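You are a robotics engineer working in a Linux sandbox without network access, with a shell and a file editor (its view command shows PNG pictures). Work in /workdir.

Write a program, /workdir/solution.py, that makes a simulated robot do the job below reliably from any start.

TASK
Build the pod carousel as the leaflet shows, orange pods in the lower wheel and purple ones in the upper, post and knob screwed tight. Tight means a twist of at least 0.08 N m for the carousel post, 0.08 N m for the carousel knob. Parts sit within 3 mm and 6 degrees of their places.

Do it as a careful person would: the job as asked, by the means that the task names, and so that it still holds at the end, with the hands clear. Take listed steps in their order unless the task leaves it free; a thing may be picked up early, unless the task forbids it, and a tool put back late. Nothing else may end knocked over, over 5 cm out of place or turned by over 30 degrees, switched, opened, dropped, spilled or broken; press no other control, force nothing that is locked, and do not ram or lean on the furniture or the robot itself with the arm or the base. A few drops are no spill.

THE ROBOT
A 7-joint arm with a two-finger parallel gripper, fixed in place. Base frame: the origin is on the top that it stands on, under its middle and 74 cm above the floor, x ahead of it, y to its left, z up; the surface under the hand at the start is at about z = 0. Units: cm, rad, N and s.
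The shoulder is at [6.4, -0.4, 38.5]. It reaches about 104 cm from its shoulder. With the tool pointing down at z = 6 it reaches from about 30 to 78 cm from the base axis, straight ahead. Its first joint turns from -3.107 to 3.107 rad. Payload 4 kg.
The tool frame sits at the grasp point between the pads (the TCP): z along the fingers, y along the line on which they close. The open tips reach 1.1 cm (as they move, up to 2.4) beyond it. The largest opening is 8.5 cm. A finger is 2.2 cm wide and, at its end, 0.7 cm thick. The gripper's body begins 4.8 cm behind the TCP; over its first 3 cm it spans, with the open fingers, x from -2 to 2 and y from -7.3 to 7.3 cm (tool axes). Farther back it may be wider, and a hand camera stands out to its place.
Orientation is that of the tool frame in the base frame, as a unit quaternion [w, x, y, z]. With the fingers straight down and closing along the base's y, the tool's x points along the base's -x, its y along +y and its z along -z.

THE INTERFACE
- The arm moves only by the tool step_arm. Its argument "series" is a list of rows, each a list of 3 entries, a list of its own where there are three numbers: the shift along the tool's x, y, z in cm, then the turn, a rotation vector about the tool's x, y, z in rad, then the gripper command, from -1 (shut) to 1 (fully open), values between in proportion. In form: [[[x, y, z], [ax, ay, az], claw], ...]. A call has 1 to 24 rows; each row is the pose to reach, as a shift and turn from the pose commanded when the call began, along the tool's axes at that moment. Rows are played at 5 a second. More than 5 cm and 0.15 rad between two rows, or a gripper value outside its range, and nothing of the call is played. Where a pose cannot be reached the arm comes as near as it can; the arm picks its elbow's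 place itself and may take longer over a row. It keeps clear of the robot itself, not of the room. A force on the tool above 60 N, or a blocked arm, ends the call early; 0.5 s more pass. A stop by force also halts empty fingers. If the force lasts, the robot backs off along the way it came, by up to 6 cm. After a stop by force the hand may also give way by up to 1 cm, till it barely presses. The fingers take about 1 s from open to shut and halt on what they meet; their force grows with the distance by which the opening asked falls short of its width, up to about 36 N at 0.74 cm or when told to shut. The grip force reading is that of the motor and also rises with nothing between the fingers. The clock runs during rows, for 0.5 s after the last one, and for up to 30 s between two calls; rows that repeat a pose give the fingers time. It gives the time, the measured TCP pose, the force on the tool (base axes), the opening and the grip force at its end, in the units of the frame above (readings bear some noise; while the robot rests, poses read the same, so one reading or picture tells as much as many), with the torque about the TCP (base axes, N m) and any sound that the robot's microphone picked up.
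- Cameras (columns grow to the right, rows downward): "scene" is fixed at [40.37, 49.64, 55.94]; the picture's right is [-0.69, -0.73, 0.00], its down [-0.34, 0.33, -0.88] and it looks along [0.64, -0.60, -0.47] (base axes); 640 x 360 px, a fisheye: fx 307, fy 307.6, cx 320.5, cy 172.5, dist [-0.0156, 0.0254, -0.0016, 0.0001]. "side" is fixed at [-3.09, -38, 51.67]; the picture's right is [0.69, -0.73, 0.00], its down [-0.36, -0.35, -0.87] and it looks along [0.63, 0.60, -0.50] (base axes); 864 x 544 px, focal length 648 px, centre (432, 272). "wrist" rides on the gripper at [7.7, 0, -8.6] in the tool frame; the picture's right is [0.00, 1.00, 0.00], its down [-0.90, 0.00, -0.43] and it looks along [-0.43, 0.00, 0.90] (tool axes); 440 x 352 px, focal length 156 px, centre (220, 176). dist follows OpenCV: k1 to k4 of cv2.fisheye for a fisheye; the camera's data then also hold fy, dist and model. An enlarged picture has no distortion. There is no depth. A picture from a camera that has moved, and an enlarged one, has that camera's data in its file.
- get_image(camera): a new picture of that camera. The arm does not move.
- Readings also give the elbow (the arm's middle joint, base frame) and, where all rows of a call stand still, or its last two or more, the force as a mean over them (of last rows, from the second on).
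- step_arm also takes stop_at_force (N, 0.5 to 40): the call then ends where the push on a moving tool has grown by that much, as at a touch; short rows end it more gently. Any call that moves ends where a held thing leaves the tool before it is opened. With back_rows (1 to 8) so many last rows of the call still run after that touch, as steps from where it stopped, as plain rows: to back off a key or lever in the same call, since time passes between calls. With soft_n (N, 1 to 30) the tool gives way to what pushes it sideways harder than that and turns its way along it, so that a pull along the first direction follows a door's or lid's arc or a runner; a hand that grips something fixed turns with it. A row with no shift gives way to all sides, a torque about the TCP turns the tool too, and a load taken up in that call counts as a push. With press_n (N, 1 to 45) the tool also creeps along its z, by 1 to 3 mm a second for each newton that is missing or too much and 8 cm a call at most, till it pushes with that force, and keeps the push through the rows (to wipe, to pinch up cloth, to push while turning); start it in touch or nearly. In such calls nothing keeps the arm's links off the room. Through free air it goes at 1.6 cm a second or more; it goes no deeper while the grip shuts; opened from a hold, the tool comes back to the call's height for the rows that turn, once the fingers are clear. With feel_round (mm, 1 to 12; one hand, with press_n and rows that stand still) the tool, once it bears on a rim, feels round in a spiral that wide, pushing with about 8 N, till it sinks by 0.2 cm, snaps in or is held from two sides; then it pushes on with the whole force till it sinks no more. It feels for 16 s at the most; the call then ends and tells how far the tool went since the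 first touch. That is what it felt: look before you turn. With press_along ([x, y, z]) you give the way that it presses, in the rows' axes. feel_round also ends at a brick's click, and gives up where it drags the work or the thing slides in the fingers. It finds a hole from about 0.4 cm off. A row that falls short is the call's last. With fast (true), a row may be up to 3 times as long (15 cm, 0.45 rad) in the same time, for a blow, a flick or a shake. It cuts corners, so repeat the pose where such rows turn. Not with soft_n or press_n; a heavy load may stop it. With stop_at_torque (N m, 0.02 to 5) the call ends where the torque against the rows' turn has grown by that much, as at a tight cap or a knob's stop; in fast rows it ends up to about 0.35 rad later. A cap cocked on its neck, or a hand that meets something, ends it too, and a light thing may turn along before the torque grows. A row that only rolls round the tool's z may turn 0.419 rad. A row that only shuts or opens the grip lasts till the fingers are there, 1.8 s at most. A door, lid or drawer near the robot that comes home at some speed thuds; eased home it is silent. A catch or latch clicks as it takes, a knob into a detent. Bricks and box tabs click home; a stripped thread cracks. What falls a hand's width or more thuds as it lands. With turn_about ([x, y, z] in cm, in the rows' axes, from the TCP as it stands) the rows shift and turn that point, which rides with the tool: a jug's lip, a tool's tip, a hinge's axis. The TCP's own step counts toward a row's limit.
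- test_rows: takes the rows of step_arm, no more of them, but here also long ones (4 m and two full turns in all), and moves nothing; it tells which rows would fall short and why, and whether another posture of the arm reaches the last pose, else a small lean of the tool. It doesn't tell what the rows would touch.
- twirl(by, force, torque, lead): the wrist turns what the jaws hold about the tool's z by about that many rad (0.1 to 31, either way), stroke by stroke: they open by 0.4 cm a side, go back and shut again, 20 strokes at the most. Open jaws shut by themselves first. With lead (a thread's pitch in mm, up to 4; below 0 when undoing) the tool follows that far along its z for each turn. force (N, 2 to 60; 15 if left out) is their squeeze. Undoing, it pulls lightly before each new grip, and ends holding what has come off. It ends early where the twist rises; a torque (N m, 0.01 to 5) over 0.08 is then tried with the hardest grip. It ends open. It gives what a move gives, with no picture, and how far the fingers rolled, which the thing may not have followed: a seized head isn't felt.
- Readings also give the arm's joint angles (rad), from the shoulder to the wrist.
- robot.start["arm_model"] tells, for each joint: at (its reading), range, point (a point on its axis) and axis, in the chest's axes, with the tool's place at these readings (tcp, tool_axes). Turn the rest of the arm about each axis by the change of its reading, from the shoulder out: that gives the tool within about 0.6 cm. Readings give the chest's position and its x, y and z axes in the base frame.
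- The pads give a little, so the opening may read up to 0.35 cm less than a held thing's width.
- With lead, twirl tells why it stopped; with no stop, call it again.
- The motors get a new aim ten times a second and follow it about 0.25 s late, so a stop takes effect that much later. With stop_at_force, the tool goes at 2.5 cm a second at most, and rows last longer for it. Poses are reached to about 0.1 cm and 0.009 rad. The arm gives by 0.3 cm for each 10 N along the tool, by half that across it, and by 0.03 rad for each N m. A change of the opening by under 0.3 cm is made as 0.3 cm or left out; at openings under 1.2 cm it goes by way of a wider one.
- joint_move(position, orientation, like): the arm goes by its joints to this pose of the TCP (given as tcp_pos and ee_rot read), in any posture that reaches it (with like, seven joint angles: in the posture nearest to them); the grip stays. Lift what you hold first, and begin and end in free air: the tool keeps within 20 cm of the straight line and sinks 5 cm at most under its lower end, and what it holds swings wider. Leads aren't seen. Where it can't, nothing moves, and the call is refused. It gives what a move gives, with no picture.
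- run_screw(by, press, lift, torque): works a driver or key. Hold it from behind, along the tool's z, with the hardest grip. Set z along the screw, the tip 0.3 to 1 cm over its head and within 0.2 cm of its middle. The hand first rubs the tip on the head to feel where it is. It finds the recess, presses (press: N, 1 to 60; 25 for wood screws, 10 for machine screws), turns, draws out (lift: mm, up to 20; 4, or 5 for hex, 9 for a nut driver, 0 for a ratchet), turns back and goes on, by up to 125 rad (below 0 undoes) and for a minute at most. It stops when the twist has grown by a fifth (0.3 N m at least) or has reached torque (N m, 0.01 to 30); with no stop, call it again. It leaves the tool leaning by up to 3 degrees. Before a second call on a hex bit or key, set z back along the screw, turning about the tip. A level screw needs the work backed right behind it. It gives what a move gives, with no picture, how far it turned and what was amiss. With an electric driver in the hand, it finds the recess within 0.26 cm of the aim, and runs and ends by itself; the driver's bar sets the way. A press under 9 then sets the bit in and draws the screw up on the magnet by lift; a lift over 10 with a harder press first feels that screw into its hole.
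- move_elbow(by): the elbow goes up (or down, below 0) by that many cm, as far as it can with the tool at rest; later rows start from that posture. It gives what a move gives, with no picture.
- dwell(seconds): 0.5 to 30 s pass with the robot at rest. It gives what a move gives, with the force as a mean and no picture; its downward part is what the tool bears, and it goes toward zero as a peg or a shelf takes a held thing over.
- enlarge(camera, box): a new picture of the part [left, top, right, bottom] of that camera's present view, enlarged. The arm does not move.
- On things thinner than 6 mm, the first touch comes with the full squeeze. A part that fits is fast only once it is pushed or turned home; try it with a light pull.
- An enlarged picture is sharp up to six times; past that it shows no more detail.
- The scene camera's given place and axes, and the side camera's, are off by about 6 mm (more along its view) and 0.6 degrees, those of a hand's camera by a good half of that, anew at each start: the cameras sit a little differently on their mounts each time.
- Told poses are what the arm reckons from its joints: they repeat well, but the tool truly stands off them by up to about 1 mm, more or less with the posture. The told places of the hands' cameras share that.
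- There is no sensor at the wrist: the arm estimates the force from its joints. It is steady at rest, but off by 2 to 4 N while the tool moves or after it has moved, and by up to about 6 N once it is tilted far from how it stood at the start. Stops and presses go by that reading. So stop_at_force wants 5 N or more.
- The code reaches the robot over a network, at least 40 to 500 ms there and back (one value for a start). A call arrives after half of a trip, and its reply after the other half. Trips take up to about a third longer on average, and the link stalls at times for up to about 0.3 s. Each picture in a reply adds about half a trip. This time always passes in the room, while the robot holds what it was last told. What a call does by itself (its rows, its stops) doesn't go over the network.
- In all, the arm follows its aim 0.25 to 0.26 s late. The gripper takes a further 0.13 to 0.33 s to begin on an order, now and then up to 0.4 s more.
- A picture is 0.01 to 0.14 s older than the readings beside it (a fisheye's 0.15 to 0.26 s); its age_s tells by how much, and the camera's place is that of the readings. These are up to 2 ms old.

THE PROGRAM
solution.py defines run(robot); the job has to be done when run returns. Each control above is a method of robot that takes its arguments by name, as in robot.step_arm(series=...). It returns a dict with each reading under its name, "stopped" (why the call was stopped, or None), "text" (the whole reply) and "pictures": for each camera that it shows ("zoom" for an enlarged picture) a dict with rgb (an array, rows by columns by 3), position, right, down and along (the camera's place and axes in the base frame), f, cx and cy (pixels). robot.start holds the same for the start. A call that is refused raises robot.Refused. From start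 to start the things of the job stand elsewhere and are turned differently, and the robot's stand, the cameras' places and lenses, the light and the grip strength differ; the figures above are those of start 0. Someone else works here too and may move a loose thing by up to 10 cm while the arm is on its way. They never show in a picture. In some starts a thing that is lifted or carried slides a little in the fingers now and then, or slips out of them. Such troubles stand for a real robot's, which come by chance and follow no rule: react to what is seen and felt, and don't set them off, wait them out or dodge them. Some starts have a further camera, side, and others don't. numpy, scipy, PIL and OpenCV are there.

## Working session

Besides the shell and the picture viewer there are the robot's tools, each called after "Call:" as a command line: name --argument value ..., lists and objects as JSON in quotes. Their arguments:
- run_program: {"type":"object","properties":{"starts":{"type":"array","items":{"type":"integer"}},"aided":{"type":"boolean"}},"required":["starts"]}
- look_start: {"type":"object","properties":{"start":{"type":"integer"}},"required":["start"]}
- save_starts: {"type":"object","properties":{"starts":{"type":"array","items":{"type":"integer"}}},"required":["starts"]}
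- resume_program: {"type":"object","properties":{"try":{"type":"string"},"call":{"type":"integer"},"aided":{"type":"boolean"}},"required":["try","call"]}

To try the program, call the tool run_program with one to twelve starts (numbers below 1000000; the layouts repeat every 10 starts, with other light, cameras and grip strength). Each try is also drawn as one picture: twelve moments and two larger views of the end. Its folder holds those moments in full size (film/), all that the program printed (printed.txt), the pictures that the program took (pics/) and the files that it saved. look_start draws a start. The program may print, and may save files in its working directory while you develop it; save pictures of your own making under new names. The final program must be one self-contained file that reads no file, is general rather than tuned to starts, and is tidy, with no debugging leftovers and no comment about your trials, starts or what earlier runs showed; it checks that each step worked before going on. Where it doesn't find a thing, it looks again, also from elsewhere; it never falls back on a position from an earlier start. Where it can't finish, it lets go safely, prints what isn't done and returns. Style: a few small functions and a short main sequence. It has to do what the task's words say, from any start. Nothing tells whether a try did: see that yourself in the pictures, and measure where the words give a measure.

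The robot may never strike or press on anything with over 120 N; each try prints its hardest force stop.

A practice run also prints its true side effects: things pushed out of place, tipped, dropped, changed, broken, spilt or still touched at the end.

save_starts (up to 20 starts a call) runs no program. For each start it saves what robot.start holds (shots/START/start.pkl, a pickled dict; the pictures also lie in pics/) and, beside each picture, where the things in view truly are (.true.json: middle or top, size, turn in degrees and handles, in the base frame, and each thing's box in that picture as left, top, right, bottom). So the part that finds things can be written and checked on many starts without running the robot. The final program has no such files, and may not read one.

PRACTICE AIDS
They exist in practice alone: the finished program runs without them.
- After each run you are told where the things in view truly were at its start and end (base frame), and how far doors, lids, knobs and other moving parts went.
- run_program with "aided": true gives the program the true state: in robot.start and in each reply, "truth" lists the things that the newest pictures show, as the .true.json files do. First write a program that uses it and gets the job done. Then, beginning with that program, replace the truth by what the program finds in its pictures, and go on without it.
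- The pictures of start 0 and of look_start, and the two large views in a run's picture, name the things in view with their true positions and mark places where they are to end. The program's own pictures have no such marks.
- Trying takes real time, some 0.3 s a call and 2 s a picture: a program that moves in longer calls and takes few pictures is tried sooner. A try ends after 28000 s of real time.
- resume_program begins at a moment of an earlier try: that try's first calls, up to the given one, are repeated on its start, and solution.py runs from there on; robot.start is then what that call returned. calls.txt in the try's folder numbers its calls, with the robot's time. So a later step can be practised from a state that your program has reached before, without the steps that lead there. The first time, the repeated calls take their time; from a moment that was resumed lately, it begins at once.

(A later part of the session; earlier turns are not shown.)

```bash
cd /workdir && sed -n 420,800p solution.py
```

```text
    before, at, after = view.edge(view.project(points) + np.multiply.outer([-gap, 0, gap], normals), normals, 1.0)
    return float(np.mean((at > 0.1) & (at > before) & (at > after)) + at.mean() + np.percentile(at, 25)) / 3


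# ---------------------------------------------------------------- finding things

def tints(view, wood):
    """For each colour of the parts, how far each pixel leans toward it: about 0 on the table, 1 on such a part."""
    smooth = cv2.GaussianBlur(view.image, (0, 0), 0.7)
    red, yellow = smooth[..., 1] - wood[0], smooth[..., 2] - wood[1]
    grey, warm = -red / 0.26 - yellow / 0.48, red / 0.4 + yellow
    return {'grey': grey, 'black': grey, 'orange': warm, 'brass': warm,
            'green': np.minimum(-red / 0.4, (yellow - red) / 0.28), 'purple': np.minimum(red - yellow, -yellow) / 0.55}


def has_colour(view, thing, wood, tint):
    """Whether the thing's place in the view has its colour, and the surroundings have not."""
    scale = view.focal / norm(thing.middle - view.eye)
    mask = view.paint(thing.pieces)
    around = widen(mask, scale) & ~widen(mask, 0.3 * scale)
    light, red, yellow = np.median(view.image[mask], 0) - [np.median(view.image[around, 0]), *wood]
    inner, outer = (np.percentile(tint[thing.shape.colour][area], share) for area, share in ((mask, 80), (around, 70)))
    shade = {'orange': red > 0.42 * yellow, 'brass': red < 0.42 * yellow, 'black': light < -0.45, 'grey': light > -0.75}
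    return outer < 0.55 and inner - outer > 0.45 and shade.get(thing.shape.colour, True)


def blobs(mask, least):
    count, labels, stats, _ = cv2.connectedComponentsWithStats(mask.astype(np.uint8))
    return [labels == k for k in range(1, count) if stats[k, cv2.CC_STAT_AREA] >= least]


def long_axis(blob):
    """The blob's centre and the direction in which it is longest."""
    pixels = np.argwhere(blob)[:, ::-1]
    return pixels.mean(0), np.linalg.eigh(np.cov(pixels.T))[1][:, 1]


def splits(blob, masks, least):
    """The blob and then, in case it is made of things that touch, its halves and what the masks leave of it by then."""
    yield blob
    centre, main = long_axis(blob)
    side = (np.indices(blob.shape[::-1]).T - centre) @ main > 0
    yield from blobs(blob & side, least) + blobs(blob & ~side, least)
    if np.any([mask[blob] for mask in masks]):
        yield from blobs(blob & ~np.any(masks, 0), least)


def guesses(view, blob, shape, tilt):
    """The two likeliest ways in which the part, at this tilt, could lie so as to make the blob."""
    centre, main = long_axis(blob)
    yaw = heading(view.on_level(centre + main, 1) - view.on_level(centre, 1))
    turns = range(0, 90, 10) if shape is WHEEL else range(0, 360, 180 if shape is POST else 30) if tilt % 180 else [0]
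    shares = (0.3, 0.4, 0.5, 0.6) if shape is POST else (0.6,) if len(turns) > 1 else (0.4, 0.6, 0.8, 1)
    found = []
    for extra, share in product(turns, shares):
        thing = resting(shape, tilt, yaw + extra * DEG, (0, 0))
        anchor = thing.point((1 - share if tilt == 180 else share) * shape.height)
        thing.pose = shift(view.on_level(centre, anchor[2]) - anchor) @ thing.pose
        scale = view.focal / norm(thing.middle - view.eye)
        mask = view.paint(thing.pieces)
        filled = blob.sum() / (mask.sum() + 1)
        if scale < (1.8 if shape is FOOT else 4) or not (0.15 if shape.colour == 'grey' else 0.3) < filled < 1.6:
            break
        if widen(mask, 0.6 * scale)[blob].mean() > 0.85:
            points, normals, share_seen = visible_edges(view, [thing])
            if share_seen > 0.85:
                found.append((view.edge(view.project(points)[None], normals, 2.0).mean(), extra, thing))
    found.sort(key=lambda guess: -guess[0])
    return [thing for _, _, thing in found[:1] + [guess for guess in found if guess[1] != found[0][1]][:1]]


def settle(view, thing, slack, others=()):
    """Fits a thing along the table and in its turn, or in every way if it lies askew. Returns how well it matches."""
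    sight = thing.middle - view.eye
    if thing.askew:
        slacks, axes = (1, 1, 4, 0.5, 0.5, 0.5), turn(Z, heading(sight)) @ turn(Y, np.arccos(sight[2] / norm(sight)))
    else:
        spin = 2 / thing.shape.height if thing.lying else 0.25 * (thing.shape is WHEEL)
        lengthwise = 2.5 if thing.lying and thing.shape is POST else 1
        slacks, axes = (lengthwise, 1, 0, 0, 0, spin), turn(Z, heading(thing.pose[:3, 2]))
    thing.match, thing.blur = fit(view, [thing], np.multiply(slack, slacks), others, axes), norm(sight) / view.focal
    return thing.match


def explain(view, blob, wanted, wood, tint):
    """The one of the wanted parts that makes the blob best, if any does."""
    fits = [thing for shape, tilt in wanted for thing in guesses(view, blob, shape, tilt)
            if settle(view, thing, 0.3) > 0.25 and settle(view, thing, 0.1) > shape.least
            and view.paint(thing.pieces, 3)[blob].mean() > 0.8 and has_colour(view, thing, wood, tint)]
    return max(fits, key=lambda thing: thing.match, default=None)


def detect(view, wood, hidden, known, shapes, upset=()):
    """Parts of these shapes in the view, apart from known ones and hidden pixels. Upset shapes may lie in any way."""
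    tint = tints(view, wood)
    plain = (tint['green'] < 0.5) & (tint['purple'] < 0.5)
    dark = view.image[..., 0] < np.median(view.image[..., 0]) - 0.5
    seeds = [(tint['green'] > 0.5, ['green']), (tint['purple'] > 0.5, ['purple']),
             (tint['brass'] > 0.6, ['orange', 'brass']), (plain & dark & (tint['grey'] > 0.5), ['black']),
             (plain & (tint['grey'] > 0.7), ['black', 'grey']), (plain & (tint['grey'] > 0.35), ['grey'])]
    scale = view.focal / view.eye[2]
    masks, least, found = [view.paint(thing.pieces, 0.4 * scale) for thing in known], max(15, 1.2 * scale ** 2), []
    for seed, colours in seeds:
        wanted = [(shape, tilt) for shape in shapes if shape.colour in colours
                  for tilt in shape.rests[:None if shape in upset else 1]]
        seed = cv2.morphologyEx((seed & ~hidden).astype(np.uint8), cv2.MORPH_CLOSE, np.ones((3, 3)))
        for whole in blobs(seed if blobs(seed, 30000) else binary_fill_holes(seed), least):
            around = widen(whole, 1.2 * scale) & ~widen(whole, 0.4 * scale) & ~hidden
            if (tint['grey'][around] < 0.55).sum() <= 0.45 * around.sum():
                continue
            for blob in splits(whole, masks, least) if any(shape in upset for shape, _ in wanted) else [whole]:
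                if all(mask[blob].mean() < 0.85 for mask in masks) and (thing := explain(view, blob, wanted, wood, tint)):
                    found.append(thing)
                    masks.append(view.paint(thing.pieces, 0.4 * scale))
    return found


def strays(view, wood, shape, known):
    """Blobs of a pod's colour that lie against known things, but that none of these accounts for."""
    scale, tint = view.focal / view.eye[2], tints(view, wood)[shape.colour]
    alike = [thing for thing in known if thing.shape is shape or (thing.shape, shape) == (BEARING, ORANGE)]
    seed = binary_fill_holes(tint > (1.05 if shape is ORANGE else 0.6)) & ~view.paint(pieces_of(alike), 0.3 * scale)
    near = view.paint(pieces_of(known), 0.5 * scale)
    seed = cv2.morphologyEx(seed.astype(np.uint8), cv2.MORPH_OPEN, disc(0.4 * scale))
    return [blob for blob in blobs(seed, 5 * scale ** 2) if near[blob].any() and blob.sum() < 150 * scale ** 2]


def askew_guesses(view, blob, shape, others):
    """Ways in which a pod could lie at some height, so as to make the blob where the others do not hide it, best first."""
    centre, hidden = long_axis(blob)[0], view.paint(pieces_of(others)) | view.hand_mask()
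    worth, found = np.pad(np.where(blob, 1, np.where(hidden, -0.2, -1)).astype(np.float32)[::4, ::4], 8), []
    for level, tilt in product((2.1, 4.5, 7.5, 11, 14.5), (0, 45, 82, 110, 145, 180)):
        for yaw in range(0, 360, 20) if tilt % 180 else [0]:
            pose = shift(view.on_level(centre, level)) @ turn(Z, yaw * DEG) @ turn(Y, tilt * DEG) @ up(-2.4)
            mask = view.paint(Thing(shape, pose).pieces)[::4, ::4].astype(np.float32)
            _, overlap, _, step = cv2.minMaxLoc(cv2.matchTemplate(worth, mask, cv2.TM_CCORR))
            move = view.on_level(centre + 4 * np.subtract(step, 8), level) - view.on_level(centre, level)
            found.append(Thing(shape, shift(move) @ pose, overlap, askew=True))
    return sorted(found, key=lambda thing: -thing.match)


def explain_askew(view, blob, shape, others):
    """The pod that makes the blob, if it may be half hidden and lie in any way, also on top of other things."""
    fits = []
    for thing in askew_guesses(view, blob, shape, others)[:24]:
        if settle(view, thing, 0.25, others) > 0.3 and settle(view, thing, 0.08, others) > shape.least:
            for tilt in shape.rests:
                rest = resting(shape, tilt, heading(thing.pose[:3, 2]), view.on_level(view.project([thing.middle])[0], 2.15))
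                if norm(rest.middle - thing.middle) < 1.5 and norm(rest.pose[:3, 2] - thing.pose[:3, 2]) < 0.2:
                    thing = rest if settle(view, rest, 0.1, others) > thing.match - 0.08 else thing
            shown = view.paint(thing.pieces, 3)[blob].mean() > 0.9 and visible_edges(view, [thing], others)[2] > 0.55
            if shown and thing.middle[2] > 1.9:
                fits.append(thing)
    return max(fits, key=lambda thing: thing.match, default=None)


# ---------------------------------------------------------------- what stands where

REACH, FINE = 125, 4
GROUND = box(np.arange(-REACH, REACH) + 0.5, np.arange(-REACH, REACH) + 0.5, [0])
TALL = np.where(norm(GROUND, axis=1) < 52, 28, 70)
BASE = [skin(PLATE, 3), pillar(0, 0, 12.1, 1.3), pillar(0, 0, 8.5, 7)]
ROBOT = BASE + [pillar(6, 0, 6.5, 70), pillar(-5.5, 17, 4, 90)]


def as_map(values):
    return values.reshape(2 * REACH, -1).astype(np.uint8)


class Room:
    """The carousel so far, the loose parts, and which squares of the table have been seen bare.

    doubted: sightings that did not hold. missed: parts as they were before they went. fallen: those still to look after.
    upset: the shapes that may lie otherwise than usual. eyes: the places from which the table has been searched.
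    """

    def __init__(self, stack, wood, leaflets=()):
        self.stack, self.wood, self.leaflets = stack, wood, leaflets
        self.loose, self.doubted, self.missed, self.fallen, self.eyes, self.upset = [], [], [], [], [], set()
        self.oddness, self.weight = np.ones(len(GROUND)), np.full(len(GROUND), 1e-9)
        self.table = self.floor = np.zeros(len(GROUND), bool)

    def see(self, view):
        """Takes in a picture: forgets what has gone, adds what is new and marks the bare table."""
        scale = view.focal / view.eye[2]
        tint = tints(view, self.wood)
        odd = np.max([tint['grey'], tint['green'], tint['purple'], tint['brass'] - 0.3], 0)
        base = view.paint(BASE, 0.3 * scale) & (np.maximum(tint['purple'], tint['brass']) < 0.5)
        hidden = view.hand_mask() | view.paint(pieces_of(self.stack), 0.6 * scale) | base
        for thing in list(self.loose):
            mask = view.paint(thing.pieces)
            if mask.sum() > 60 and view.inside(view.project(np.vstack(thing.pieces))).all() and not hidden[mask].any():
                if np.mean(odd[mask] > 0.4) < 0.05:
                    self.loose.remove(thing)
                    self.missed.append(thing)
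        sharp = [thing for thing in self.loose if thing.blur < 1.3 * norm(thing.middle - view.eye) / view.focal]
        for thing in detect(view, self.wood, hidden, sharp + self.doubted, SHAPES[1:], self.upset):
            self.add(thing)
        covered = view.paint(pieces_of(self.loose + self.stack), 0.6 * scale)
        hidden |= view.paint([carry(pose, np.vstack([LEAFLET, STAND])) for pose in self.leaflets], 0.4 * scale)
        self.mark(view, np.where(covered, 0.2, odd.clip(0, 1)), np.where(covered, 0.01, ~hidden))

    def mark(self, view, odd, trust):
        """Blends into the map how unlike the table each pixel is; near and trusted pixels count most."""
        pixels, distance = view.project(GROUND), norm(GROUND - view.eye, axis=1)
        near = np.flatnonzero(view.inside(pixels) & (distance < 2.2 * view.eye[2]))
        column, row = pixels[near].round().astype(int).T
        weight = view.eye[2] ** 2 / distance[near] ** 4 * trust[row, column]
        self.weight[near] += weight
        self.oddness[near] += (odd[row, column] - self.oddness[near]) * weight / self.weight[near]

    def add(self, thing):
        rivals = [old for old in self.loose if norm(old.middle - thing.middle) < least_gap(old.shape, thing.shape)]
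        if all(thing.match > old.match - 0.1 * (old.shape is thing.shape) for old in rivals):
            self.loose = [old for old in self.loose if old not in rivals] + [thing]
            under = KDTree(np.vstack(thing.pieces) * [1, 1, 0]).query(GROUND, distance_upper_bound=3)[0] < 3
            self.oddness[under] = np.minimum(self.oddness[under], 0.2)

    def note_fall(self, part):
        self.upset.add(part.shape)
        self.missed.append(part)
        self.fallen.append(part)

    def like(self, part):
        """The loose things of the part's shape at the part's place."""
        return [thing for thing in self.loose if thing.shape is part.shape and norm(thing.middle - part.middle) < 2.5]

    def mapped(self, views):
        """Takes in views all round; outlines the table, and the open floor beyond its edge near the robot."""
        for view in views:
            self.see(view)
        distance = norm(GROUND, axis=1)
        wood = cv2.morphologyEx(as_map((self.oddness < 0.22) & (distance > 22)), cv2.MORPH_OPEN, disc(2))
        bare, tiled = np.any(blobs(wood, 150), 0).ravel(), (self.oddness > 0.25) & (self.oddness < 0.85)
        beyond = (GROUND @ circle(180).T).astype(np.float32)
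        beyond -= beyond[bare].max(0)
        length = np.minimum((beyond[bare] > -4).sum(0), (abs(beyond[tiled] - 2) < 2).sum(0))
        front = np.argmax(length * (beyond[distance.argmin()] > -35))
        self.table = beyond.max(1) < 1
        self.floor = (beyond[:, front] > -1) & (beyond[:, [front - 45, front - 135]].max(1) < 0)
        return self

    def find_leaflet(self, views):
        """Finds the leaflet near the foot: roughly by its lower edge on the map, then by its outline in the views."""
        def oddness(xs, ys):
            cells = carry(poses, box(xs, ys, [0]))[..., :2] + REACH - 0.5
            return map_coordinates(self.oddness.reshape(2 * REACH, -1), np.moveaxis(cells, -1, 0), order=1).mean(-1)

        def outline(x, blur):
            pose, corners = rough @ shift([*x[:2], 0]) @ turn(Z, x[2] * DEG), LEAFLET
            points, ahead = (carry(pose, np.linspace(corners[:-1], corners[1:], 50)[part].reshape(-1, 3))
                             for part in (np.s_[:-1], np.s_[1:]))
            steps = []
            for view in views:
                pixels = view.project(points)
                way, shown = view.project(ahead) - pixels, view.inside(pixels) & ~view.behind_robot(points)
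                if shown.any():
                    steps.extend(view.edge(pixels[None, shown], across(way[shown]), blur)[0])
            return np.mean(steps or 0)

        odd, front = as_map(self.oddness > 0.45), np.linspace(-20, 20, 9)
        border = (widen(odd, 1) & widen(1 - odd, 1)).ravel() & (norm(GROUND - self.stack[0].middle, axis=1) < 38)
        poses = (shift(GROUND[border])[:, None] @ turn(Z, np.arange(0, 360, 3) * DEG)).reshape(-1, 4, 4)
        ends = [oddness([20 * s, 18.5 * s], [1.2, 2]) - oddness([22.3 * s, 24 * s], [0.4, 1.4]) for s in (-1, 1)]
        rough, x = poses[np.min([oddness(front, [1.2, 3]) - oddness(front, [-0.5, -2]), *ends], 0).argmax()], np.zeros(3)
        for blur in (4.0, 2.0, 1.0):
            start = {'initial_simplex': x + 0.2 * blur * np.eye(4, 3), 'maxfev': 40}
            x = minimize(lambda x: -outline(x, blur), x, method='Nelder-Mead', options=start).x
        return [rough @ shift([*x[:2], 0]) @ turn(Z, x[2] * DEG)] if outline(x, 1.0) > 0.42 else []

    def relief(self, without=None, also=()):
        pieces = pieces_of(thing for thing in [*self.loose, *self.stack, *also] if thing is not without)
        return Relief(ROBOT + pieces, self.leaflets, ((self.oddness > 0.45) | ~self.table) & ~self.floor)

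    def clearings(self):
        """For each square of the table, the distance to anything but bare table."""
        return distances((self.oddness < 0.33) & (self.relief().at(GROUND, 1) == 0) & self.table & ~self.floor)


def least_gap(shape, other):
    """How far apart the middles of two sightings must be for them to be two things."""
    if shape is other:
        return 5 if shape is POST else 3
    return 1.5 if POST in (shape, other) else 2.3


def distances(free):
    return cv2.distanceTransform(cv2.medianBlur(as_map(free), 3), cv2.DIST_L2, 5).ravel()


def tops(pieces):
    """A fine map of how high these convex pieces reach."""
    heights = np.zeros((2 * REACH * FINE,) * 2, np.float32)
    for piece in sorted(pieces, key=lambda piece: piece[:, 2].max()):
        corners = ((piece[:, 1::-1] + REACH) * FINE - 0.5) * 16
        cv2.fillConvexPoly(heights, cv2.convexHull(corners.astype(np.int32)), float(piece[:, 2].max()), cv2.LINE_8, 4)
    return heights


def lookup(heights, points):
    index = ((points[..., :2] + REACH) * FINE).astype(int).clip(0, len(heights) - 1)
    return heights[index[..., 0], index[..., 1]]


class Relief:
    """Heights over the table, in layers: known things with three margins, and unknown ground with two."""

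    def __init__(self, pieces, leaflets, odd):
        self.pieces, self.leaflets, heights = pieces, leaflets, tops(pieces)
        odd = cv2.medianBlur(as_map(odd & (self.to_leaflet(GROUND) > 2.2)), 3)
        odd[REACH - 14:REACH + 14, REACH - 15:REACH + 24] = 0
        large = cv2.morphologyEx(cv2.morphologyEx(odd, cv2.MORPH_CLOSE, disc(2)), cv2.MORPH_OPEN, disc(3))
        unknown = np.maximum(5 * odd, as_map(TALL) * large)
        self.maps = [cv2.dilate(heights, disc(margin * FINE)) for margin in (0, 0.5, 1.25)]
        self.maps += [cv2.dilate(unknown, disc(margin)).repeat(FINE, 0).repeat(FINE, 1) for margin in (0, 3)]

    def at(self, points, layer):
        return lookup(self.maps[layer], points)

    def sheltered(self, points):
        """Which points lie in the free space under something that overhangs."""
        floor = cv2.dilate(tops([piece for piece in self.pieces if piece[:, 2].min() < 3]), disc(0.3 * FINE))
        hanging = [piece * [1, 1, -1] + 99 * Z for piece in self.pieces if piece[:, 2].min() >= 3]
        roof = 99 - cv2.dilate(tops(hanging), disc(1.25 * FINE))
        return (lookup(floor, points) + 0.1 < points[..., 2]) & (points[..., 2] + 0.4 < lookup(roof, points) % 99)

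    def to_leaflet(self, points):
        """How far points are from the leaflet and its stand."""
        for pose in self.leaflets:
            x, y, z = np.moveaxis(carry(inv(pose), points), -1, 0)
            return np.max([abs(x) - 21, 0.5 * (z - 0.4) - 0.866 * y, z - 26.5, y - 19.5], 0)
        return np.full(points.shape[:-1], 99.0)

    def crowding(self, points):
        """For each set of points: infinite if it touches something known, else a cost for coming near things."""
        sunk = [self.at(points, layer) - points[..., 2] for layer in range(5)]
        cost = 1.5 * (sunk[1].max(-1) > -0.08) + 0.5 * (sunk[2].max(-1) > -0.08)
        cost += sum(weight * np.sqrt(np.maximum(depth, 0).sum(-1)) for weight, depth in zip((1.0, 0.07), sunk[3:]))
        cost += np.interp(self.to_leaflet(points).min(-1), [-2, 0, 1.5], [50, 3, 0], left=np.inf)
        return np.where(sunk[0].max(-1) > -0.08, np.inf, cost)

    def danger(self, points):
        """How many points in transit come into the space to be left round things; those that may touch count far more."""
        z, leaflet = points[..., 2], self.to_leaflet(points)
        near = (np.maximum(self.at(points, 2), self.at(points, 4)) + 1.2 > z) | (leaflet < 1.5)
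        return near.sum() + 30 * ((np.maximum(self.at(points, 0), self.at(points, 3)) > z) | (leaflet < 0)).sum()


# ---------------------------------------------------------------- moving and looking

GLARE = np.log(185)
SLIDES = [(0, 0), (0.6, 0), (-0.6, 0), (0, 0.65), (0, -0.65)]


class Arm:
    """The robot, with the pose it was last told and the part it holds.

    mount: the camera's true pose in its told one. datum: the robot's frame in one whose z is 0 on the table.
    failed: poses that have led to nothing. setbacks: how often a step has gone wrong with this part in the hand.
    """

    def __init__(self, robot, room):
        self.robot, self.room, self.held, self.claw = robot, room, None, 1.0
        self.failed, self.setbacks, self.surveyed = [], 0, False
        self.mount = self.datum = np.eye(4)
        self.read(robot.start)
        self.aim = self.pose

    def read(self, reply):
        w, x, y, z = reply['ee_rot']
        self.pose = self.datum @ shift(reply['tcp_pos']) @ turn(Rotation.from_quat([x, y, z, w]).as_rotvec())
        self.q, self.opening, self.squeeze = np.array(reply['joint angles']), reply['opening'], reply['finger_force']

    def finish(self, reply, goal):
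        """Takes in the reply to a move; tells whether the goal was reached."""
        self.read(reply)
        arrived = not reply['stopped'] and close(goal, self.pose, 0.7, 0.05)
        self.aim = goal if arrived else self.pose
        slack = self.squeeze < 3 and self.opening < 4.25 * (self.claw + 1) + 0.1
        if self.held and ('left the tool' in reply['text'] or slack or self.opening < self.held.shape.grip_over[1] - 0.55):
            self.lose()
```

```bash
cd /workdir && sed -n 800,1180p solution.py
```

```text
            self.lose()
        return arrived

    def lose(self):
        part, self.held = self.load[0], None
        self.room.note_fall(part)
        raise Retry(f'the {part.shape.name} left the fingers')

    @property
    def load(self):
        return [Thing(self.held.shape, self.pose @ self.held.pose)] if self.held else []

    def body(self):
        """Points on the hand and on what it holds, wherever that may slide to, in the tool's frame."""
        hand = hand_points(round(self.opening, 1))
        if not self.held:
            return hand
        slides = up(tip(self.opening) - 0.5) @ turn(Y, [-0.3, 0, 0.3]) @ up(1.1 - tip(self.opening))
        holds = self.held.pose @ up([0, -3] if self.held.shape is POST else [0])
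        return np.vstack([hand, carry(slides[:, None] @ holds, self.held.shape.hull[::2]).reshape(-1, 3)])

    def line(self, goal, force=None, step=3.0):
        """Moves straight to a pose, stopping at a touch if a force is given; tells whether it got there."""
        start, way = self.aim, inv(self.aim) @ goal
        count = int(max(norm(place_of(way)) / step, norm(rotvec(way)) / 0.12)) + 1
        shares = np.arange(1, count + 1)[:24] / count
        rows = [[(place_of(way) * share).tolist(), (rotvec(way) * share).tolist(), self.claw] for share in shares]
        reply = self.robot.step_arm(series=rows, **({'stop_at_force': force} if force else {}))
        arrived = self.finish(reply, start @ shift(rows[-1][0]) @ turn(rows[-1][1]))
        if "on the row's line" in reply['text']:
            share = place_of(inv(start) @ self.pose) @ place_of(way) / (norm(place_of(way)) ** 2 + 1e-9)
            self.aim = start @ shift(place_of(way) * share) @ turn(rotvec(way) * share)
        return arrived and (count <= 24 or self.line(goal, force, step))

    def grip(self, opening):
        claw, self.claw = self.claw, float(np.clip(opening / 4.25 - 1, -1, 1))
        if claw != self.claw:
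            self.finish(self.robot.step_arm(series=[[[0, 0, 0], [0, 0, 0], self.claw]] * 2), self.aim)

    def swing(self, q, halvings=3):
        """Goes to a posture by the joints, in shorter moves if a long one is refused."""
        pose = tool_at(q)
        x, y, z, w = Rotation.from_matrix(pose[:3, :3]).as_quat().tolist()
        position = place_of(inv(self.datum) @ pose).tolist()
        try:
            reply = self.robot.joint_move(position=position, orientation=[w, x, y, z], like=q.tolist())
        except self.robot.Refused:
            if abs(q - self.q).max() > 0.25 and halvings:
                for posture in ((self.q + q) / 2, q):
                    self.swing(posture, halvings - 1)
            elif not self.line(pose):
                raise Retry('the arm found no way') from None
        else:
            if not self.finish(reply, pose) and reply['stopped']:
                raise Retry(f'the arm was stopped on its way ({reply["stopped"]})')

    def routes(self, goal):
        """Ways to a pose, the low and direct ones first: each is where to rise to and the postures to go by from there."""
        ends = []
        for level in range(0, 50, 2):
            start, end = lifted(self.aim, level), joints(lifted(goal, level))
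            posture = self.q if start is self.aim else np.unwrap([self.q, joints(start)], axis=0)[1]
            if not ends or abs(np.subtract(ends[-1][1:], [posture, end])).max() > 0.01:
                ends.append((start, posture, end))
                if self.held and (way := straight_chain(posture, end)) is not None:
                    yield start, way
                yield start, chain(posture, end)
        x, y, z, yaw, lean = np.random.default_rng(0).uniform([-25, -25, 20, -4, -0.6], [25, 25, 42, 4, 0.9], (250, 5)).T
        tools = shift(self.room.stack[0].middle + np.transpose([x, y, z])) @ pointing(yaw, lean)
        vias = joints(tools[strain(tools, 0) < 2])
        for via in sorted(vias, key=lambda via: norm(via - ends[0][1]) + norm(via - ends[0][2])):
            for start, posture, end in ends[len(ends) // 3::len(ends) // 2 + 1]:
                yield start, np.vstack([chain(posture, via), chain(via, end)[1:]])

    def route(self, goal):
        """The first way to a pose that clears everything, else the one that comes least near to things."""
        relief, body, options = self.room.relief(), self.body(), []
        for start, way in self.routes(goal):
            danger = relief.danger(carry(tool_at(np.linspace(way[:-1], way[1:], 9)[1:].reshape(-1, 7)[:-1]), body))
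            options.append((danger, start, way[1:]))
            if not danger:
                break
        return min(options, key=lambda option: option[0])[1:]

    def travel(self, goal):
        """Goes to a pose: up, across and down. A load is looked at before it goes down, and goes down gently."""
        self.failed.append(goal)
        if not close(self.aim, goal):
            start, postures = self.route(goal)
            if start is not self.aim:
                self.line(start)
            for q in postures:
                self.swing(q)
        above, gently = self.aim, self.held and not close(self.aim, goal, 3)
        if gently and self.check_hold() > 1:
            self.failed.pop()
            raise Retry(f'the {self.held.shape.name} slid in the fingers')
        if not close(above, goal, 0.01, 0.001) and not self.line(goal, 10 if gently else None):
            self.line(above)
            raise Retry('the arm fell short')
        self.failed.pop()

    def carry_to(self, goal):
        """Travels with a load; if the goal is high up, keeps the load low until it is close by."""
        relief, body, back = self.room.relief(), self.body(), place_of(self.aim - goal) * [1, 1, 0]
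        rise = carry(goal, body)[:, 2].min() - 6
        if rise > 4 and self.aim[2, 3] < goal[2, 3] - 4:
            for distance, angle in product((14, 17, 20, 24), (0, 25, -25, 50, -50)):
                stop = shift(carry(turn(Z, angle * DEG), [back])[0] * distance / (norm(back) + 0.1) - rise * Z) @ goal
                if distance < norm(back) - 3 and strain(stop[None], rise) < 2 and not relief.danger(carry(stop, body)):
                    self.travel(stop)
                    break
        self.travel(goal)

    def picture(self, frame=None):
        reply = self.robot.enlarge(camera='wrist', box=frame) if frame else self.robot.get_image(camera='wrist')
        return View(reply['pictures']['zoom' if frame else 'wrist'], self.pose, self.opening, self.mount, self.datum)

    def zoom(self, things, margin=1.2):
        """An enlarged picture of these things."""
        points = carry(inv(self.pose @ LENS @ self.mount), np.vstack(pieces_of(things)))
        size = np.array([WIDE, HIGH])
        pixels = (size / 2 + FOCAL * points[:, :2] / np.maximum(points[:, 2:], 1)).clip(0, size)
        low, high = pixels.min(0), pixels.max(0)
        half = size / 2 * np.clip(((high - low + 2 * margin * FOCAL / norm(points.mean(0))) / size).max(), 1 / 6, 0.99)
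        centre = np.clip((low + high) / 2, half, size - half)
        return self.picture([*(centre - half).tolist(), *(centre + half).tolist()])

    def possible_holds(self, margin, moves):
        """Looks at the held part; returns poses that it may have, with their scores.

        It may sit as believed, or have made one of the moves (a swing and two slides), which has to match better.
        """
        def score(seen, axes, slack):
            edges = fit(view, [seen], slack, axes=axes) * min(visible_edges(view, [seen])[2] / 0.8, 1)
            mask, swung = view.paint(seen.pieces), norm(seen.pose[:3, 2] - believed.pose[:3, 2])
            doubt = 0.04 * min(norm(seen.middle - believed.middle), 1) + np.interp(swung, [0, 0.1, 0.4, 0.8], doubts)
            return edges - (foreign & mask).sum() / (mask.sum() + 1) - doubt

        shape, believed, view = self.held.shape, self.load[0], self.zoom(self.load, margin)
        pod, axis, spin = shape in PODS, self.held.pose[:3, 2], 0.015 * (shape is WHEEL)
        own = binary_fill_holes(widen(tints(view, self.room.wood)[shape.colour] > 0.4, 3))
        foreign = pod & ~own & ~view.hand_mask() & (view.image[..., 0] < GLARE)
        doubts = (0, 0.04, 0.04, 0.04) if pod else (0, 0.03, 0.03, 0.12)
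        axes = self.pose @ turn(Y, np.arctan2(axis[0], axis[2]))
        pinch = believed.point(shape.height) if pod else carry(self.pose, [(tip(self.opening) - 1.1) * Z])[0]
        pivot = shift(pinch - place_of(axes)) @ axes
        still, shifted = Thing(shape, believed.pose), Thing(shape, believed.pose)
        options = [(score(still, axes, [0.03, 0.03, 0.03, 0, 0.003, spin]) + 0.08, believed),
                   (score(shifted, axes, [0.1, 0.07, 0.1, 0, 0.003, spin]) + 0.01, shifted)]
        for swing, sideways, along in moves:
            move = pivot @ turn(Y, swing) @ shift([sideways, 0, along]) @ inv(pivot)
            seen = Thing(shape, move @ believed.pose)
            if score(seen, move @ axes, [0.2, 0.04 + 0.06 * pod, 0.25, 0.04 * pod, 0.06, 2 * spin]) > 0.15:
                options.append((score(seen, move @ axes, [0.06, 0.02, 0.06, 0.015 * pod, 0.02, spin]), seen))
        return options

    def check_hold(self):
        """Measures how the held part sits in the fingers now; returns how far it has moved there."""
        believed, reach = self.load[0], self.held.shape.height // 3
        options = self.possible_holds(1.8, [(swing, *slide) for swing in (0, 0.2, -0.2) for slide in SLIDES])
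        if max(score for score, _ in options) < 0.5:
            options += self.possible_holds(3.5, box(np.linspace(-1.75, 1.75, 15), [0], 0.9 * np.arange(-reach, reach + 1)))
        seen = max(options, key=lambda option: option[0])[1]
        self.held.pose = inv(self.pose) @ seen.pose
        return norm(carry(seen.pose - believed.pose, seen.shape.hull), axis=1).max()

    def effort(self, tools):
        """The cost of going to these poses: low for staying, high where the arm has failed before."""
        def near(pose, distance, angle):
            return (norm(place_of(tools - pose), axis=1) < distance) & (norm((tools - pose)[:, :3, :3], axis=(1, 2)) < angle)

        way = norm((joints(tools) - self.q) * [1, 1, 1, 1, 1, 1, 0.5], axis=-1)
        return 0.25 * way + 2.5 * ~near(self.aim, 1.1, 0.11) + sum(4 * near(pose, 2, 0.4) for pose in self.failed)

    def look_at(self, point, eyes, distances=(21, 26, 32)):
        """Brings the camera safely over a point, on another side than the eyes used so far, and adds it to these."""
        options = box(np.arange(0, 360, 20) * DEG, np.array([0, 25, 50, -25]) * DEG, distances, np.array([-10, 8]) * DEG)
        yaw, lean, distance, inward = options.T
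        aims = place_of(LENS) + distance[:, None] * (np.outer(np.cos(inward), Z) - np.outer(np.sin(inward), X))
        tools = shift(point) @ pointing(yaw, lean) @ shift(-aims)
        slant = (place_of(tools @ LENS) - point) / distance[:, None]
        cost = strain(tools, 0) + self.effort(tools) + 0.08 * distance + 4 * (1 - slant[:, 2])
        cost += sum(8 * behind(place_of(tools @ LENS), point * [1, 1, 0] + z * Z, [PLATE]) for z in (1, 3, 5))
        for eye in eyes:
            cost += 6 * (slant @ (eye - point) / norm(eye - point) > 0.95)
        if self.held:
            cost += 2 * (inward > 0)
        relief, body = self.room.relief(), self.body()
        for tool in tools[np.argsort(cost)[:np.isfinite(cost).sum()]]:
            if not relief.danger(carry(tool, body) - 1.5 * Z):
                self.travel(tool)
                eyes.append(place_of(tool @ LENS))
                return True
        return False


def close(pose, other, distance=1.2, angle=0.15):
    way = inv(pose) @ other
    return norm(place_of(way)) < distance and norm(rotvec(way)) < angle


def lifted(pose, level):
    """The pose raised straight up toward a level, as far as the arm can follow."""
    for rise in np.arange(level - pose[2, 3], 0.5, -2):
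        if np.isfinite(strain(pose[None], rise)[0]):
            return up(rise) @ pose
    return pose


def chain(start, end):
    """Postures from one to another, with the joints turning evenly."""
    return np.linspace(start, end, int(abs(end - start)[:6].max() / 0.8) + 2)


def straight_chain(start, end):
    """Postures from one to another that keep the tool on a straight line, if there are such."""
    tools = tool_at(np.linspace(start, end, int((abs(end - start) * [2, 2, 2, 2, 2, 2, 1]).max()) + 2))
    tools[:, :3, 3] = np.linspace(*place_of(tools[[0, -1]]), len(tools))
    way = np.vstack([start, joints(tools[1:])])
    if np.isfinite(strain(tools[1:], 0)).all() and abs(np.diff(way, axis=0)).max() < 1.2:
        return way


# ---------------------------------------------------------------- getting one's bearings

TILES = [[0, 24, 220, 200], [220, 24, 440, 200]]
NOOKS = np.array([(10, 9, 0), (8, 18, 0), (0, 18, 0), (10, -10, 0)])
CALIBRATION_POSES = [(135, 0, (7.7, 0, 33)), (120, 0, (0, 0, 14)), (70, 0, (7, 9, 15)), (30, 25, (0, 0, 19)),
                     (0, 0, (10, 0, 17)), (-50, 0, (1, 0, 13)), (-90, 0, (7, -9, 15)), (-120, 25, (3, 0, 15))]


def sweep(arm, xy, yaws, frames):
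    """Pictures taken while the hand turns round high over a place."""
    out = np.subtract(xy[:2], SHOULDER[:2])
    xy = SHOULDER[:2] + out * np.clip(norm(out), 32, 58) / norm(out)
    views = []
    for yaw in sorted(yaws, reverse=bool(arm.q[6] > 0)):
        for q in chain(arm.q, joints(shift([*xy, 38]) @ pointing(heading(out) + yaw * DEG, 0)))[1:]:
            arm.swing(q)
        views += [arm.picture(frame) for frame in frames]
    return views


def wood_colour(views, point, share):
    """The table's colour round a point, taken at this percentile of the pixels there."""
    ground = GROUND[norm(GROUND - point * [1, 1, 0], axis=1) < 30]
    samples = []
    for view in views:
        pixels = view.project(ground)
        column, row = pixels[view.inside(pixels)].astype(int).T
        samples.append(view.image[row, column, 1:][~view.hand_mask()[row, column]])
    return np.percentile(np.vstack(samples), share, axis=0)


def find_foot(arm):
    here = place_of(arm.pose)
    arm.line(lifted(arm.aim, 36))
    for angle, frames in product((0, 30, -30, 60, -60), ([None], TILES)):
        place = carry(turn(Z, angle * DEG), [here * 42 / norm(here[:2]) if angle else here])[0]
        views = sweep(arm, place, (-135, -45, 45, 135), frames)
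        wood = wood_colour(views, place, 70)
        feet = [foot for view in views for foot in detect(view, wood, view.hand_mask(), [], [FOOT])]
        for foot in sorted(feet, key=lambda foot: -foot.match)[:2]:
            sweep(arm, foot.middle, [np.copysign(144, arm.q[6])], [])
            view = arm.zoom([foot], 3)
            if settle(view, foot, 1.0) and fit(view, [foot], [0.3, 0.3, 0.8, 0, 0, 0]) > 0.4:
                return foot
    raise GiveUp('the foot was not found')


def calibrate(arm, foot):
    """Finds the camera's true place on the hand and the table's level, from how the foot looks from several sides."""
    relief, sights = arm.room.relief(), []
    for yaw, lean, aim in CALIBRATION_POSES:
        yaws = heading(foot.middle) + np.add(yaw, (0, 15, -15, 30, -30)) * DEG
        tools = shift(foot.middle) @ pointing(yaws, lean * DEG) @ shift(np.negative(aim))
        safe = [tool for tool in tools[strain(tools, 0) < 2] if not relief.danger(carry(tool, arm.body()))]
        if safe:
            arm.travel(safe[0])
            view, seen = arm.zoom([foot]), Thing(FOOT, foot.pose)
            if fit(view, [seen], [0.5, 0.5, 0.5, 0, 0, 0]) and fit(view, [seen], [0.1, 0.1, 0.2, 0, 0, 0]) > 0.45:
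                sights.append((view.told, carry(inv(view.camera), [seen.point(1)])[0]))
    if len(sights) < 5:
        raise Retry('too few views of the foot')

    def misfit(x):
        misses = []
        for told, seen in sights:
            miss, way = carry(inv(told @ shift(x[:3]) @ turn(x[3:6])), [x[6:]])[0] - seen, seen / norm(seen)
            misses.append((miss - 0.75 * way * (miss @ way)) / (0.001 * norm(seen)))
        return np.concatenate([*misses, x[:3] / 0.5, x[3:6] / 0.007, [(x[8] - 1) / 0.15]])

    x = least_squares(misfit, [0] * 6 + [*foot.point(1)], loss='soft_l1').x
    arm.mount, arm.datum, foot.pose = shift(x[:3]) @ turn(x[3:6]), up(1 - x[8]), shift([*x[6:8], 0])
    arm.pose, arm.aim = arm.datum @ arm.pose, arm.datum @ arm.aim


def survey(arm):
    """Finds the foot, calibrates the camera on it and maps the table."""
    foot = find_foot(arm)
    views = sweep(arm, foot.middle, range(-144, 145, 72), TILES)
    wood = wood_colour(views, foot.middle, 58)
    arm.room = Room([foot], wood).mapped(views)
    calibrate(arm, foot)
    for view in views:
        view.camera = arm.datum @ view.told @ arm.mount
    arm.room = Room([foot], wood, arm.room.find_leaflet(views)).mapped(views)
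    arm.surveyed = True


def look_closely(arm, view, shape):
    """Enlarges whatever in the view may be a pod that has fallen on or under something, and takes it in if it is one."""
    room, known = arm.room, arm.room.stack + arm.room.loose
    for stray in strays(view, room.wood, shape, known)[:3]:
        zoom = arm.zoom([resting(shape, 0, 0, view.on_level(long_axis(stray)[0], 2))], 4)
        for blob in strays(zoom, room.wood, shape, known)[:2]:
            if pod := explain_askew(zoom, blob, shape, known):
                room.add(pod)


def look_round(arm, place, shape):
    """Looks for a part of this shape round a place."""
    with suppress(Retry):
        if arm.look_at(place, arm.room.eyes, (32, 38)):
            view = arm.picture([95, 0, 345, 200])
            if shape in PODS and shape in arm.room.upset:
                look_closely(arm, view, shape)
            arm.room.see(view)
            arm.room.see(arm.picture())


def places_to_search(room, shape):
    """Places all over the table, those near where such a part was last come first, and then the nooks under the robot."""
    places = GROUND[(room.clearings() > 4) & (norm(GROUND - room.stack[0].middle, axis=1) < 55)]
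    while len(places) > 20:
        hints = [thing.middle for thing in room.missed + room.doubted if thing.shape is shape] or [room.stack[0].middle]
        place = places[KDTree(hints).query(places)[0].argmin()]
        yield place
        room.upset.add(shape)
        places = places[norm(places - place, axis=1) > 17]
    yield from NOOKS


def search(arm, shape):
    """The handiest loose part of this shape; if none is known, looks round the table for one."""
    room, places = arm.room, places_to_search(arm.room, shape)
    while not (parts := [thing for thing in room.loose if thing.shape is shape]):
        if (place := next(places, None)) is None:
            room.doubted.clear()
            raise (Retry if len(room.eyes) < 100 else GiveUp)(f'no {shape.name} was found')
        look_round(arm, place, shape)
    relief = room.relief()
    return max(parts, key=lambda part: part.match + (0.02 if shape in PODS else -0.002) * norm(part.middle)
               - 9 * np.isinf(awkwardness(relief, part)))


def confirm(arm, part):
    """Looks at the part and its neighbours from where the hand is; returns it as it lies now, if it is there."""
    room = arm.room
    room.see(arm.picture())
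    for near in room.like(part)[:1]:
        view, seen = arm.zoom([near], 1.5), replace(near)
        others = [thing for thing in room.loose + room.stack if thing is not near and norm(thing.middle - part.middle) < 20]
        settle(view, seen, 0.3, others)
        if settle(view, seen, 0.08, others) > part.shape.least and visible_edges(view, [seen], others)[2] > 0.4:
            near.pose, near.match, near.blur = seen.pose, seen.match, seen.blur
            return near
        room.see(view)


def examine(arm, part, eyes):
    """Looks at a doubtful part from two more sides; returns it, or forgets it if it does not show."""
    for _ in range(2):
        if arm.look_at(part.middle, eyes) and (seen := confirm(arm, part)):
            return seen
    for thing in arm.room.like(part):
        arm.room.loose.remove(thing)
        arm.room.doubted.append(thing)
```

```bash
cd /workdir && cat > tmp/m.py <<'E'
import sys,glob,cv2,numpy as np
d=glob.glob(f'/workdir/runs/{sys.argv[1]}*')[0]; cols=int(sys.argv[2]); w=int(sys.argv[3])
ims=[]
for a in sys.argv[4:]:
    f=glob.glob(f'{d}/pics/{int(a):03d}_*.png')[0]; im=cv2.imread(f); im=cv2.resize(im,(w,int(w*0.8)),interpolation=cv2.INTER_AREA)
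    cv2.putText(im,a,(5,25),0,0.8,(0,255,255),2); ims.append(im)
while len(ims)%cols: ims.append(ims[0]*0)
cv2.imwrite('/workdir/tmp/a.png',np.vstack([np.hstack(ims[i:i+cols]) for i in range(0,len(ims),cols)]))
E
python tmp/m.py 024_start136 4 420 180 195 196 203 218 219 227 243 245 246 253 266 268 269 276 291
```

```text
(no output)
```

View /workdir/tmp/a.png

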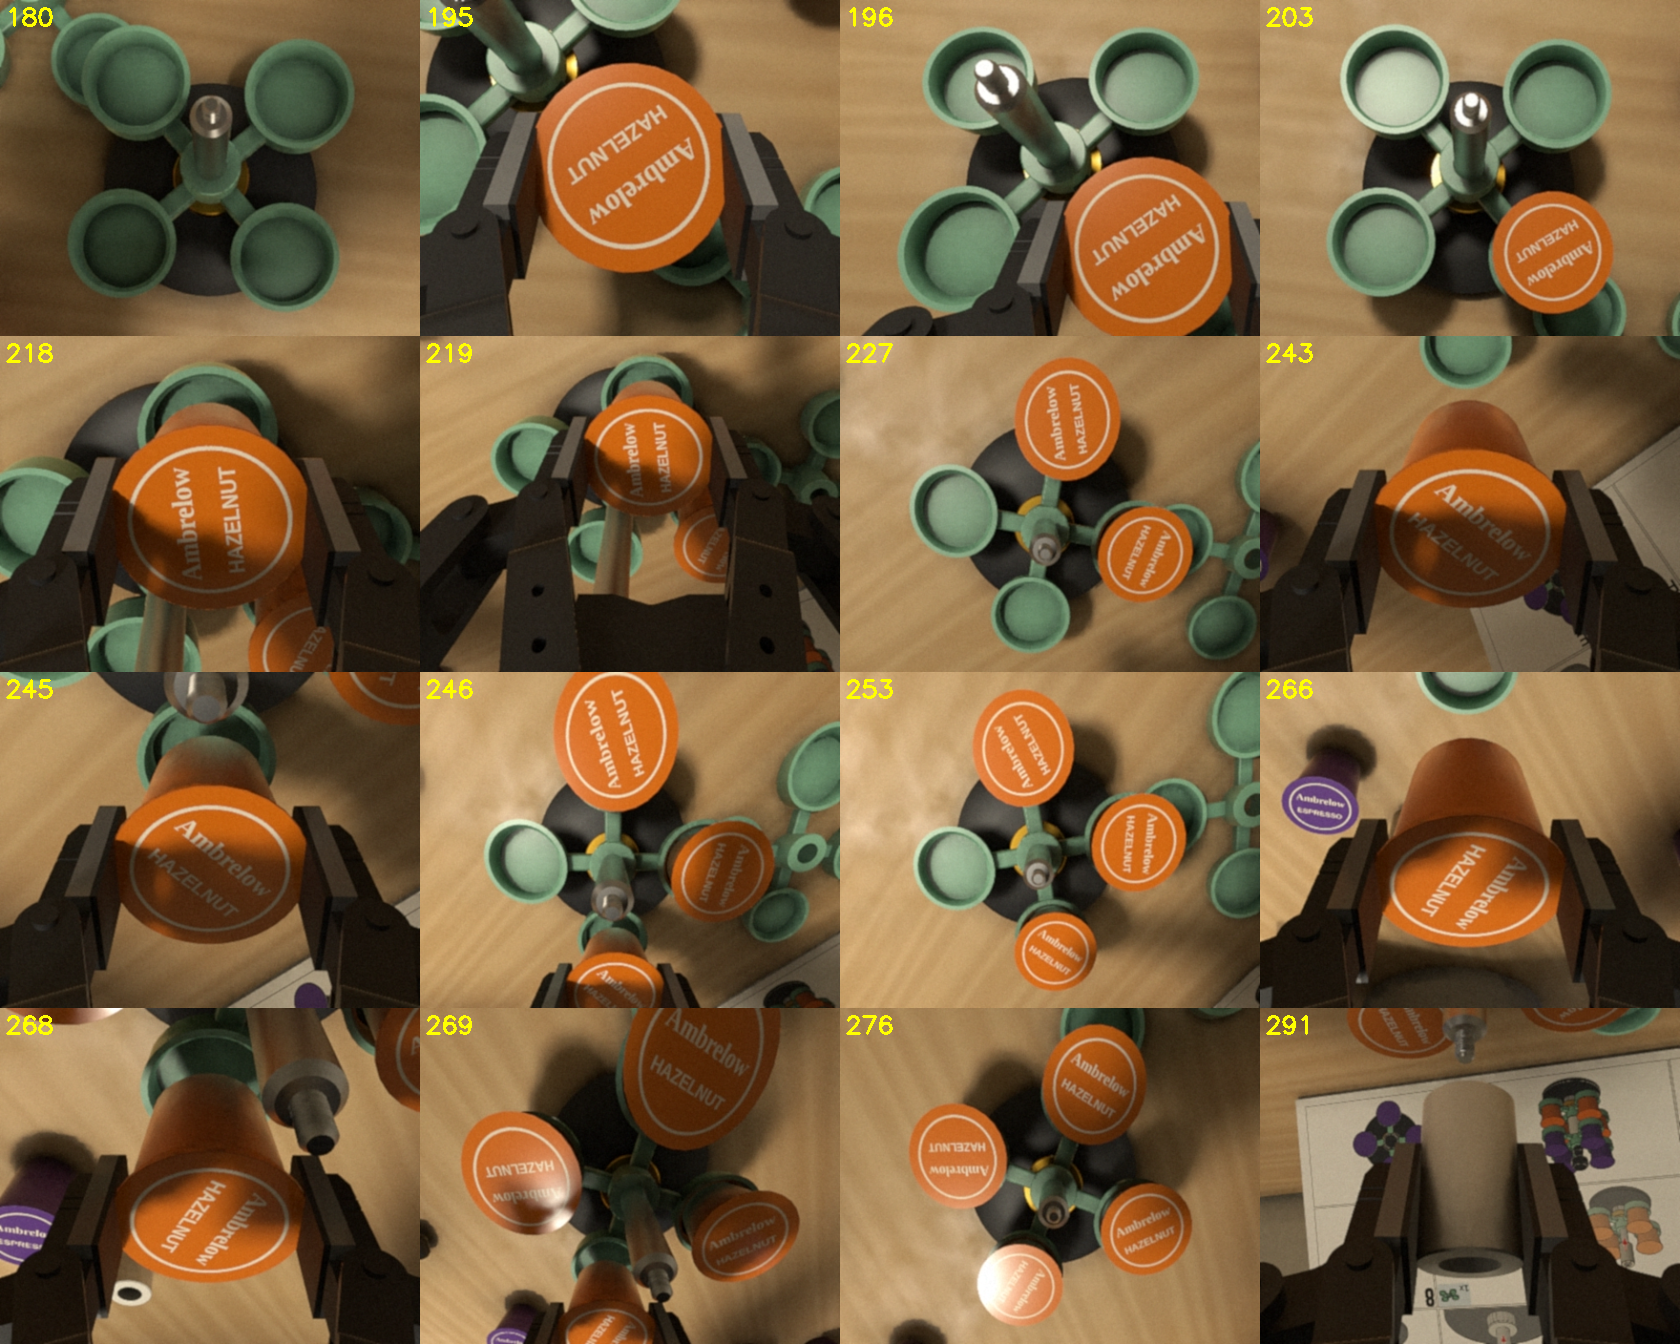

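```bash
cd /workdir && python tmp/m.py 024_start136 4 420 281 291 292 297 298 304 305 313 317 327 328 329 332 336 337 338 346 359 360 367; sed -n 244,330p runs/024_start136/calls.txt | tr '\n' ';'
```

```text
244 568.4 s enlarge;245 571.5 s joint_move;246 572.9 s step_arm;247 573.0 s get_image;248 574.2 s enlarge;249 576.4 s step_arm;250 578.6 s step_arm;251 580.4 s step_arm;252 581.2 s step_arm;253 583.1 s joint_move;254 585.2 s joint_move;255 586.7 s step_arm;256 588.5 s joint_move;257 589.3 s step_arm;258 589.4 s enlarge;259 591.0 s enlarge;260 592.4 s step_arm;261 594.8 s step_arm;262 596.1 s step_arm;263 596.9 s step_arm;264 597.0 s enlarge;265 598.4 s enlarge;266 600.4 s step_arm;267 602.8 s step_arm;268 604.1 s step_arm;269 605.7 s step_arm;270 605.8 s enlarge;271 607.3 s enlarge;272 608.6 s step_arm;273 614.0 s step_arm;274 615.2 s step_arm;275 617.4 s step_arm;276 618.8 s step_arm;277 620.2 s step_arm;278 622.2 s joint_move;279 622.3 s enlarge;280 626.3 s joint_move;281 627.7 s step_arm;282 627.8 s get_image;283 630.5 s enlarge;284 632.8 s step_arm;285 635.8 s step_arm;286 637.5 s step_arm;287 638.3 s step_arm;288 640.3 s step_arm;289 642.1 s joint_move;290 643.8 s joint_move;291 644.5 s step_arm;292 644.6 s enlarge;293 647.3 s enlarge;294 649.5 s enlarge;295 650.7 s step_arm;296 652.4 s joint_move;297 652.5 s enlarge;298 654.7 s joint_move;299 656.5 s joint_move;300 657.3 s step_arm;301 657.4 s enlarge;302 659.8 s enlarge;303 661.4 s enlarge;304 662.6 s step_arm;305 665.6 s step_arm;306 667.6 s step_arm;307 669.0 s step_arm;308 670.1 s step_arm;309 672.2 s joint_move;310 672.3 s enlarge;311 678.5 s joint_move;312 679.3 s step_arm;313 680.9 s step_arm;314 681.0 s get_image;315 681.9 s enlarge;316 684.3 s step_arm;317 686.5 s step_arm;318 688.3 s step_arm;319 689.1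 s step_arm;320 691.0 s step_arm;321 693.2 s joint_move;322 694.0 s step_arm;323 694.1 s enlarge;324 696.1 s enlarge;325 697.5 s step_arm;326 698.9 s step_arm;327 700.3 s step_arm;328 701.7 s step_arm;329 702.7 s step_arm;330 705.3 s joint_move;
```

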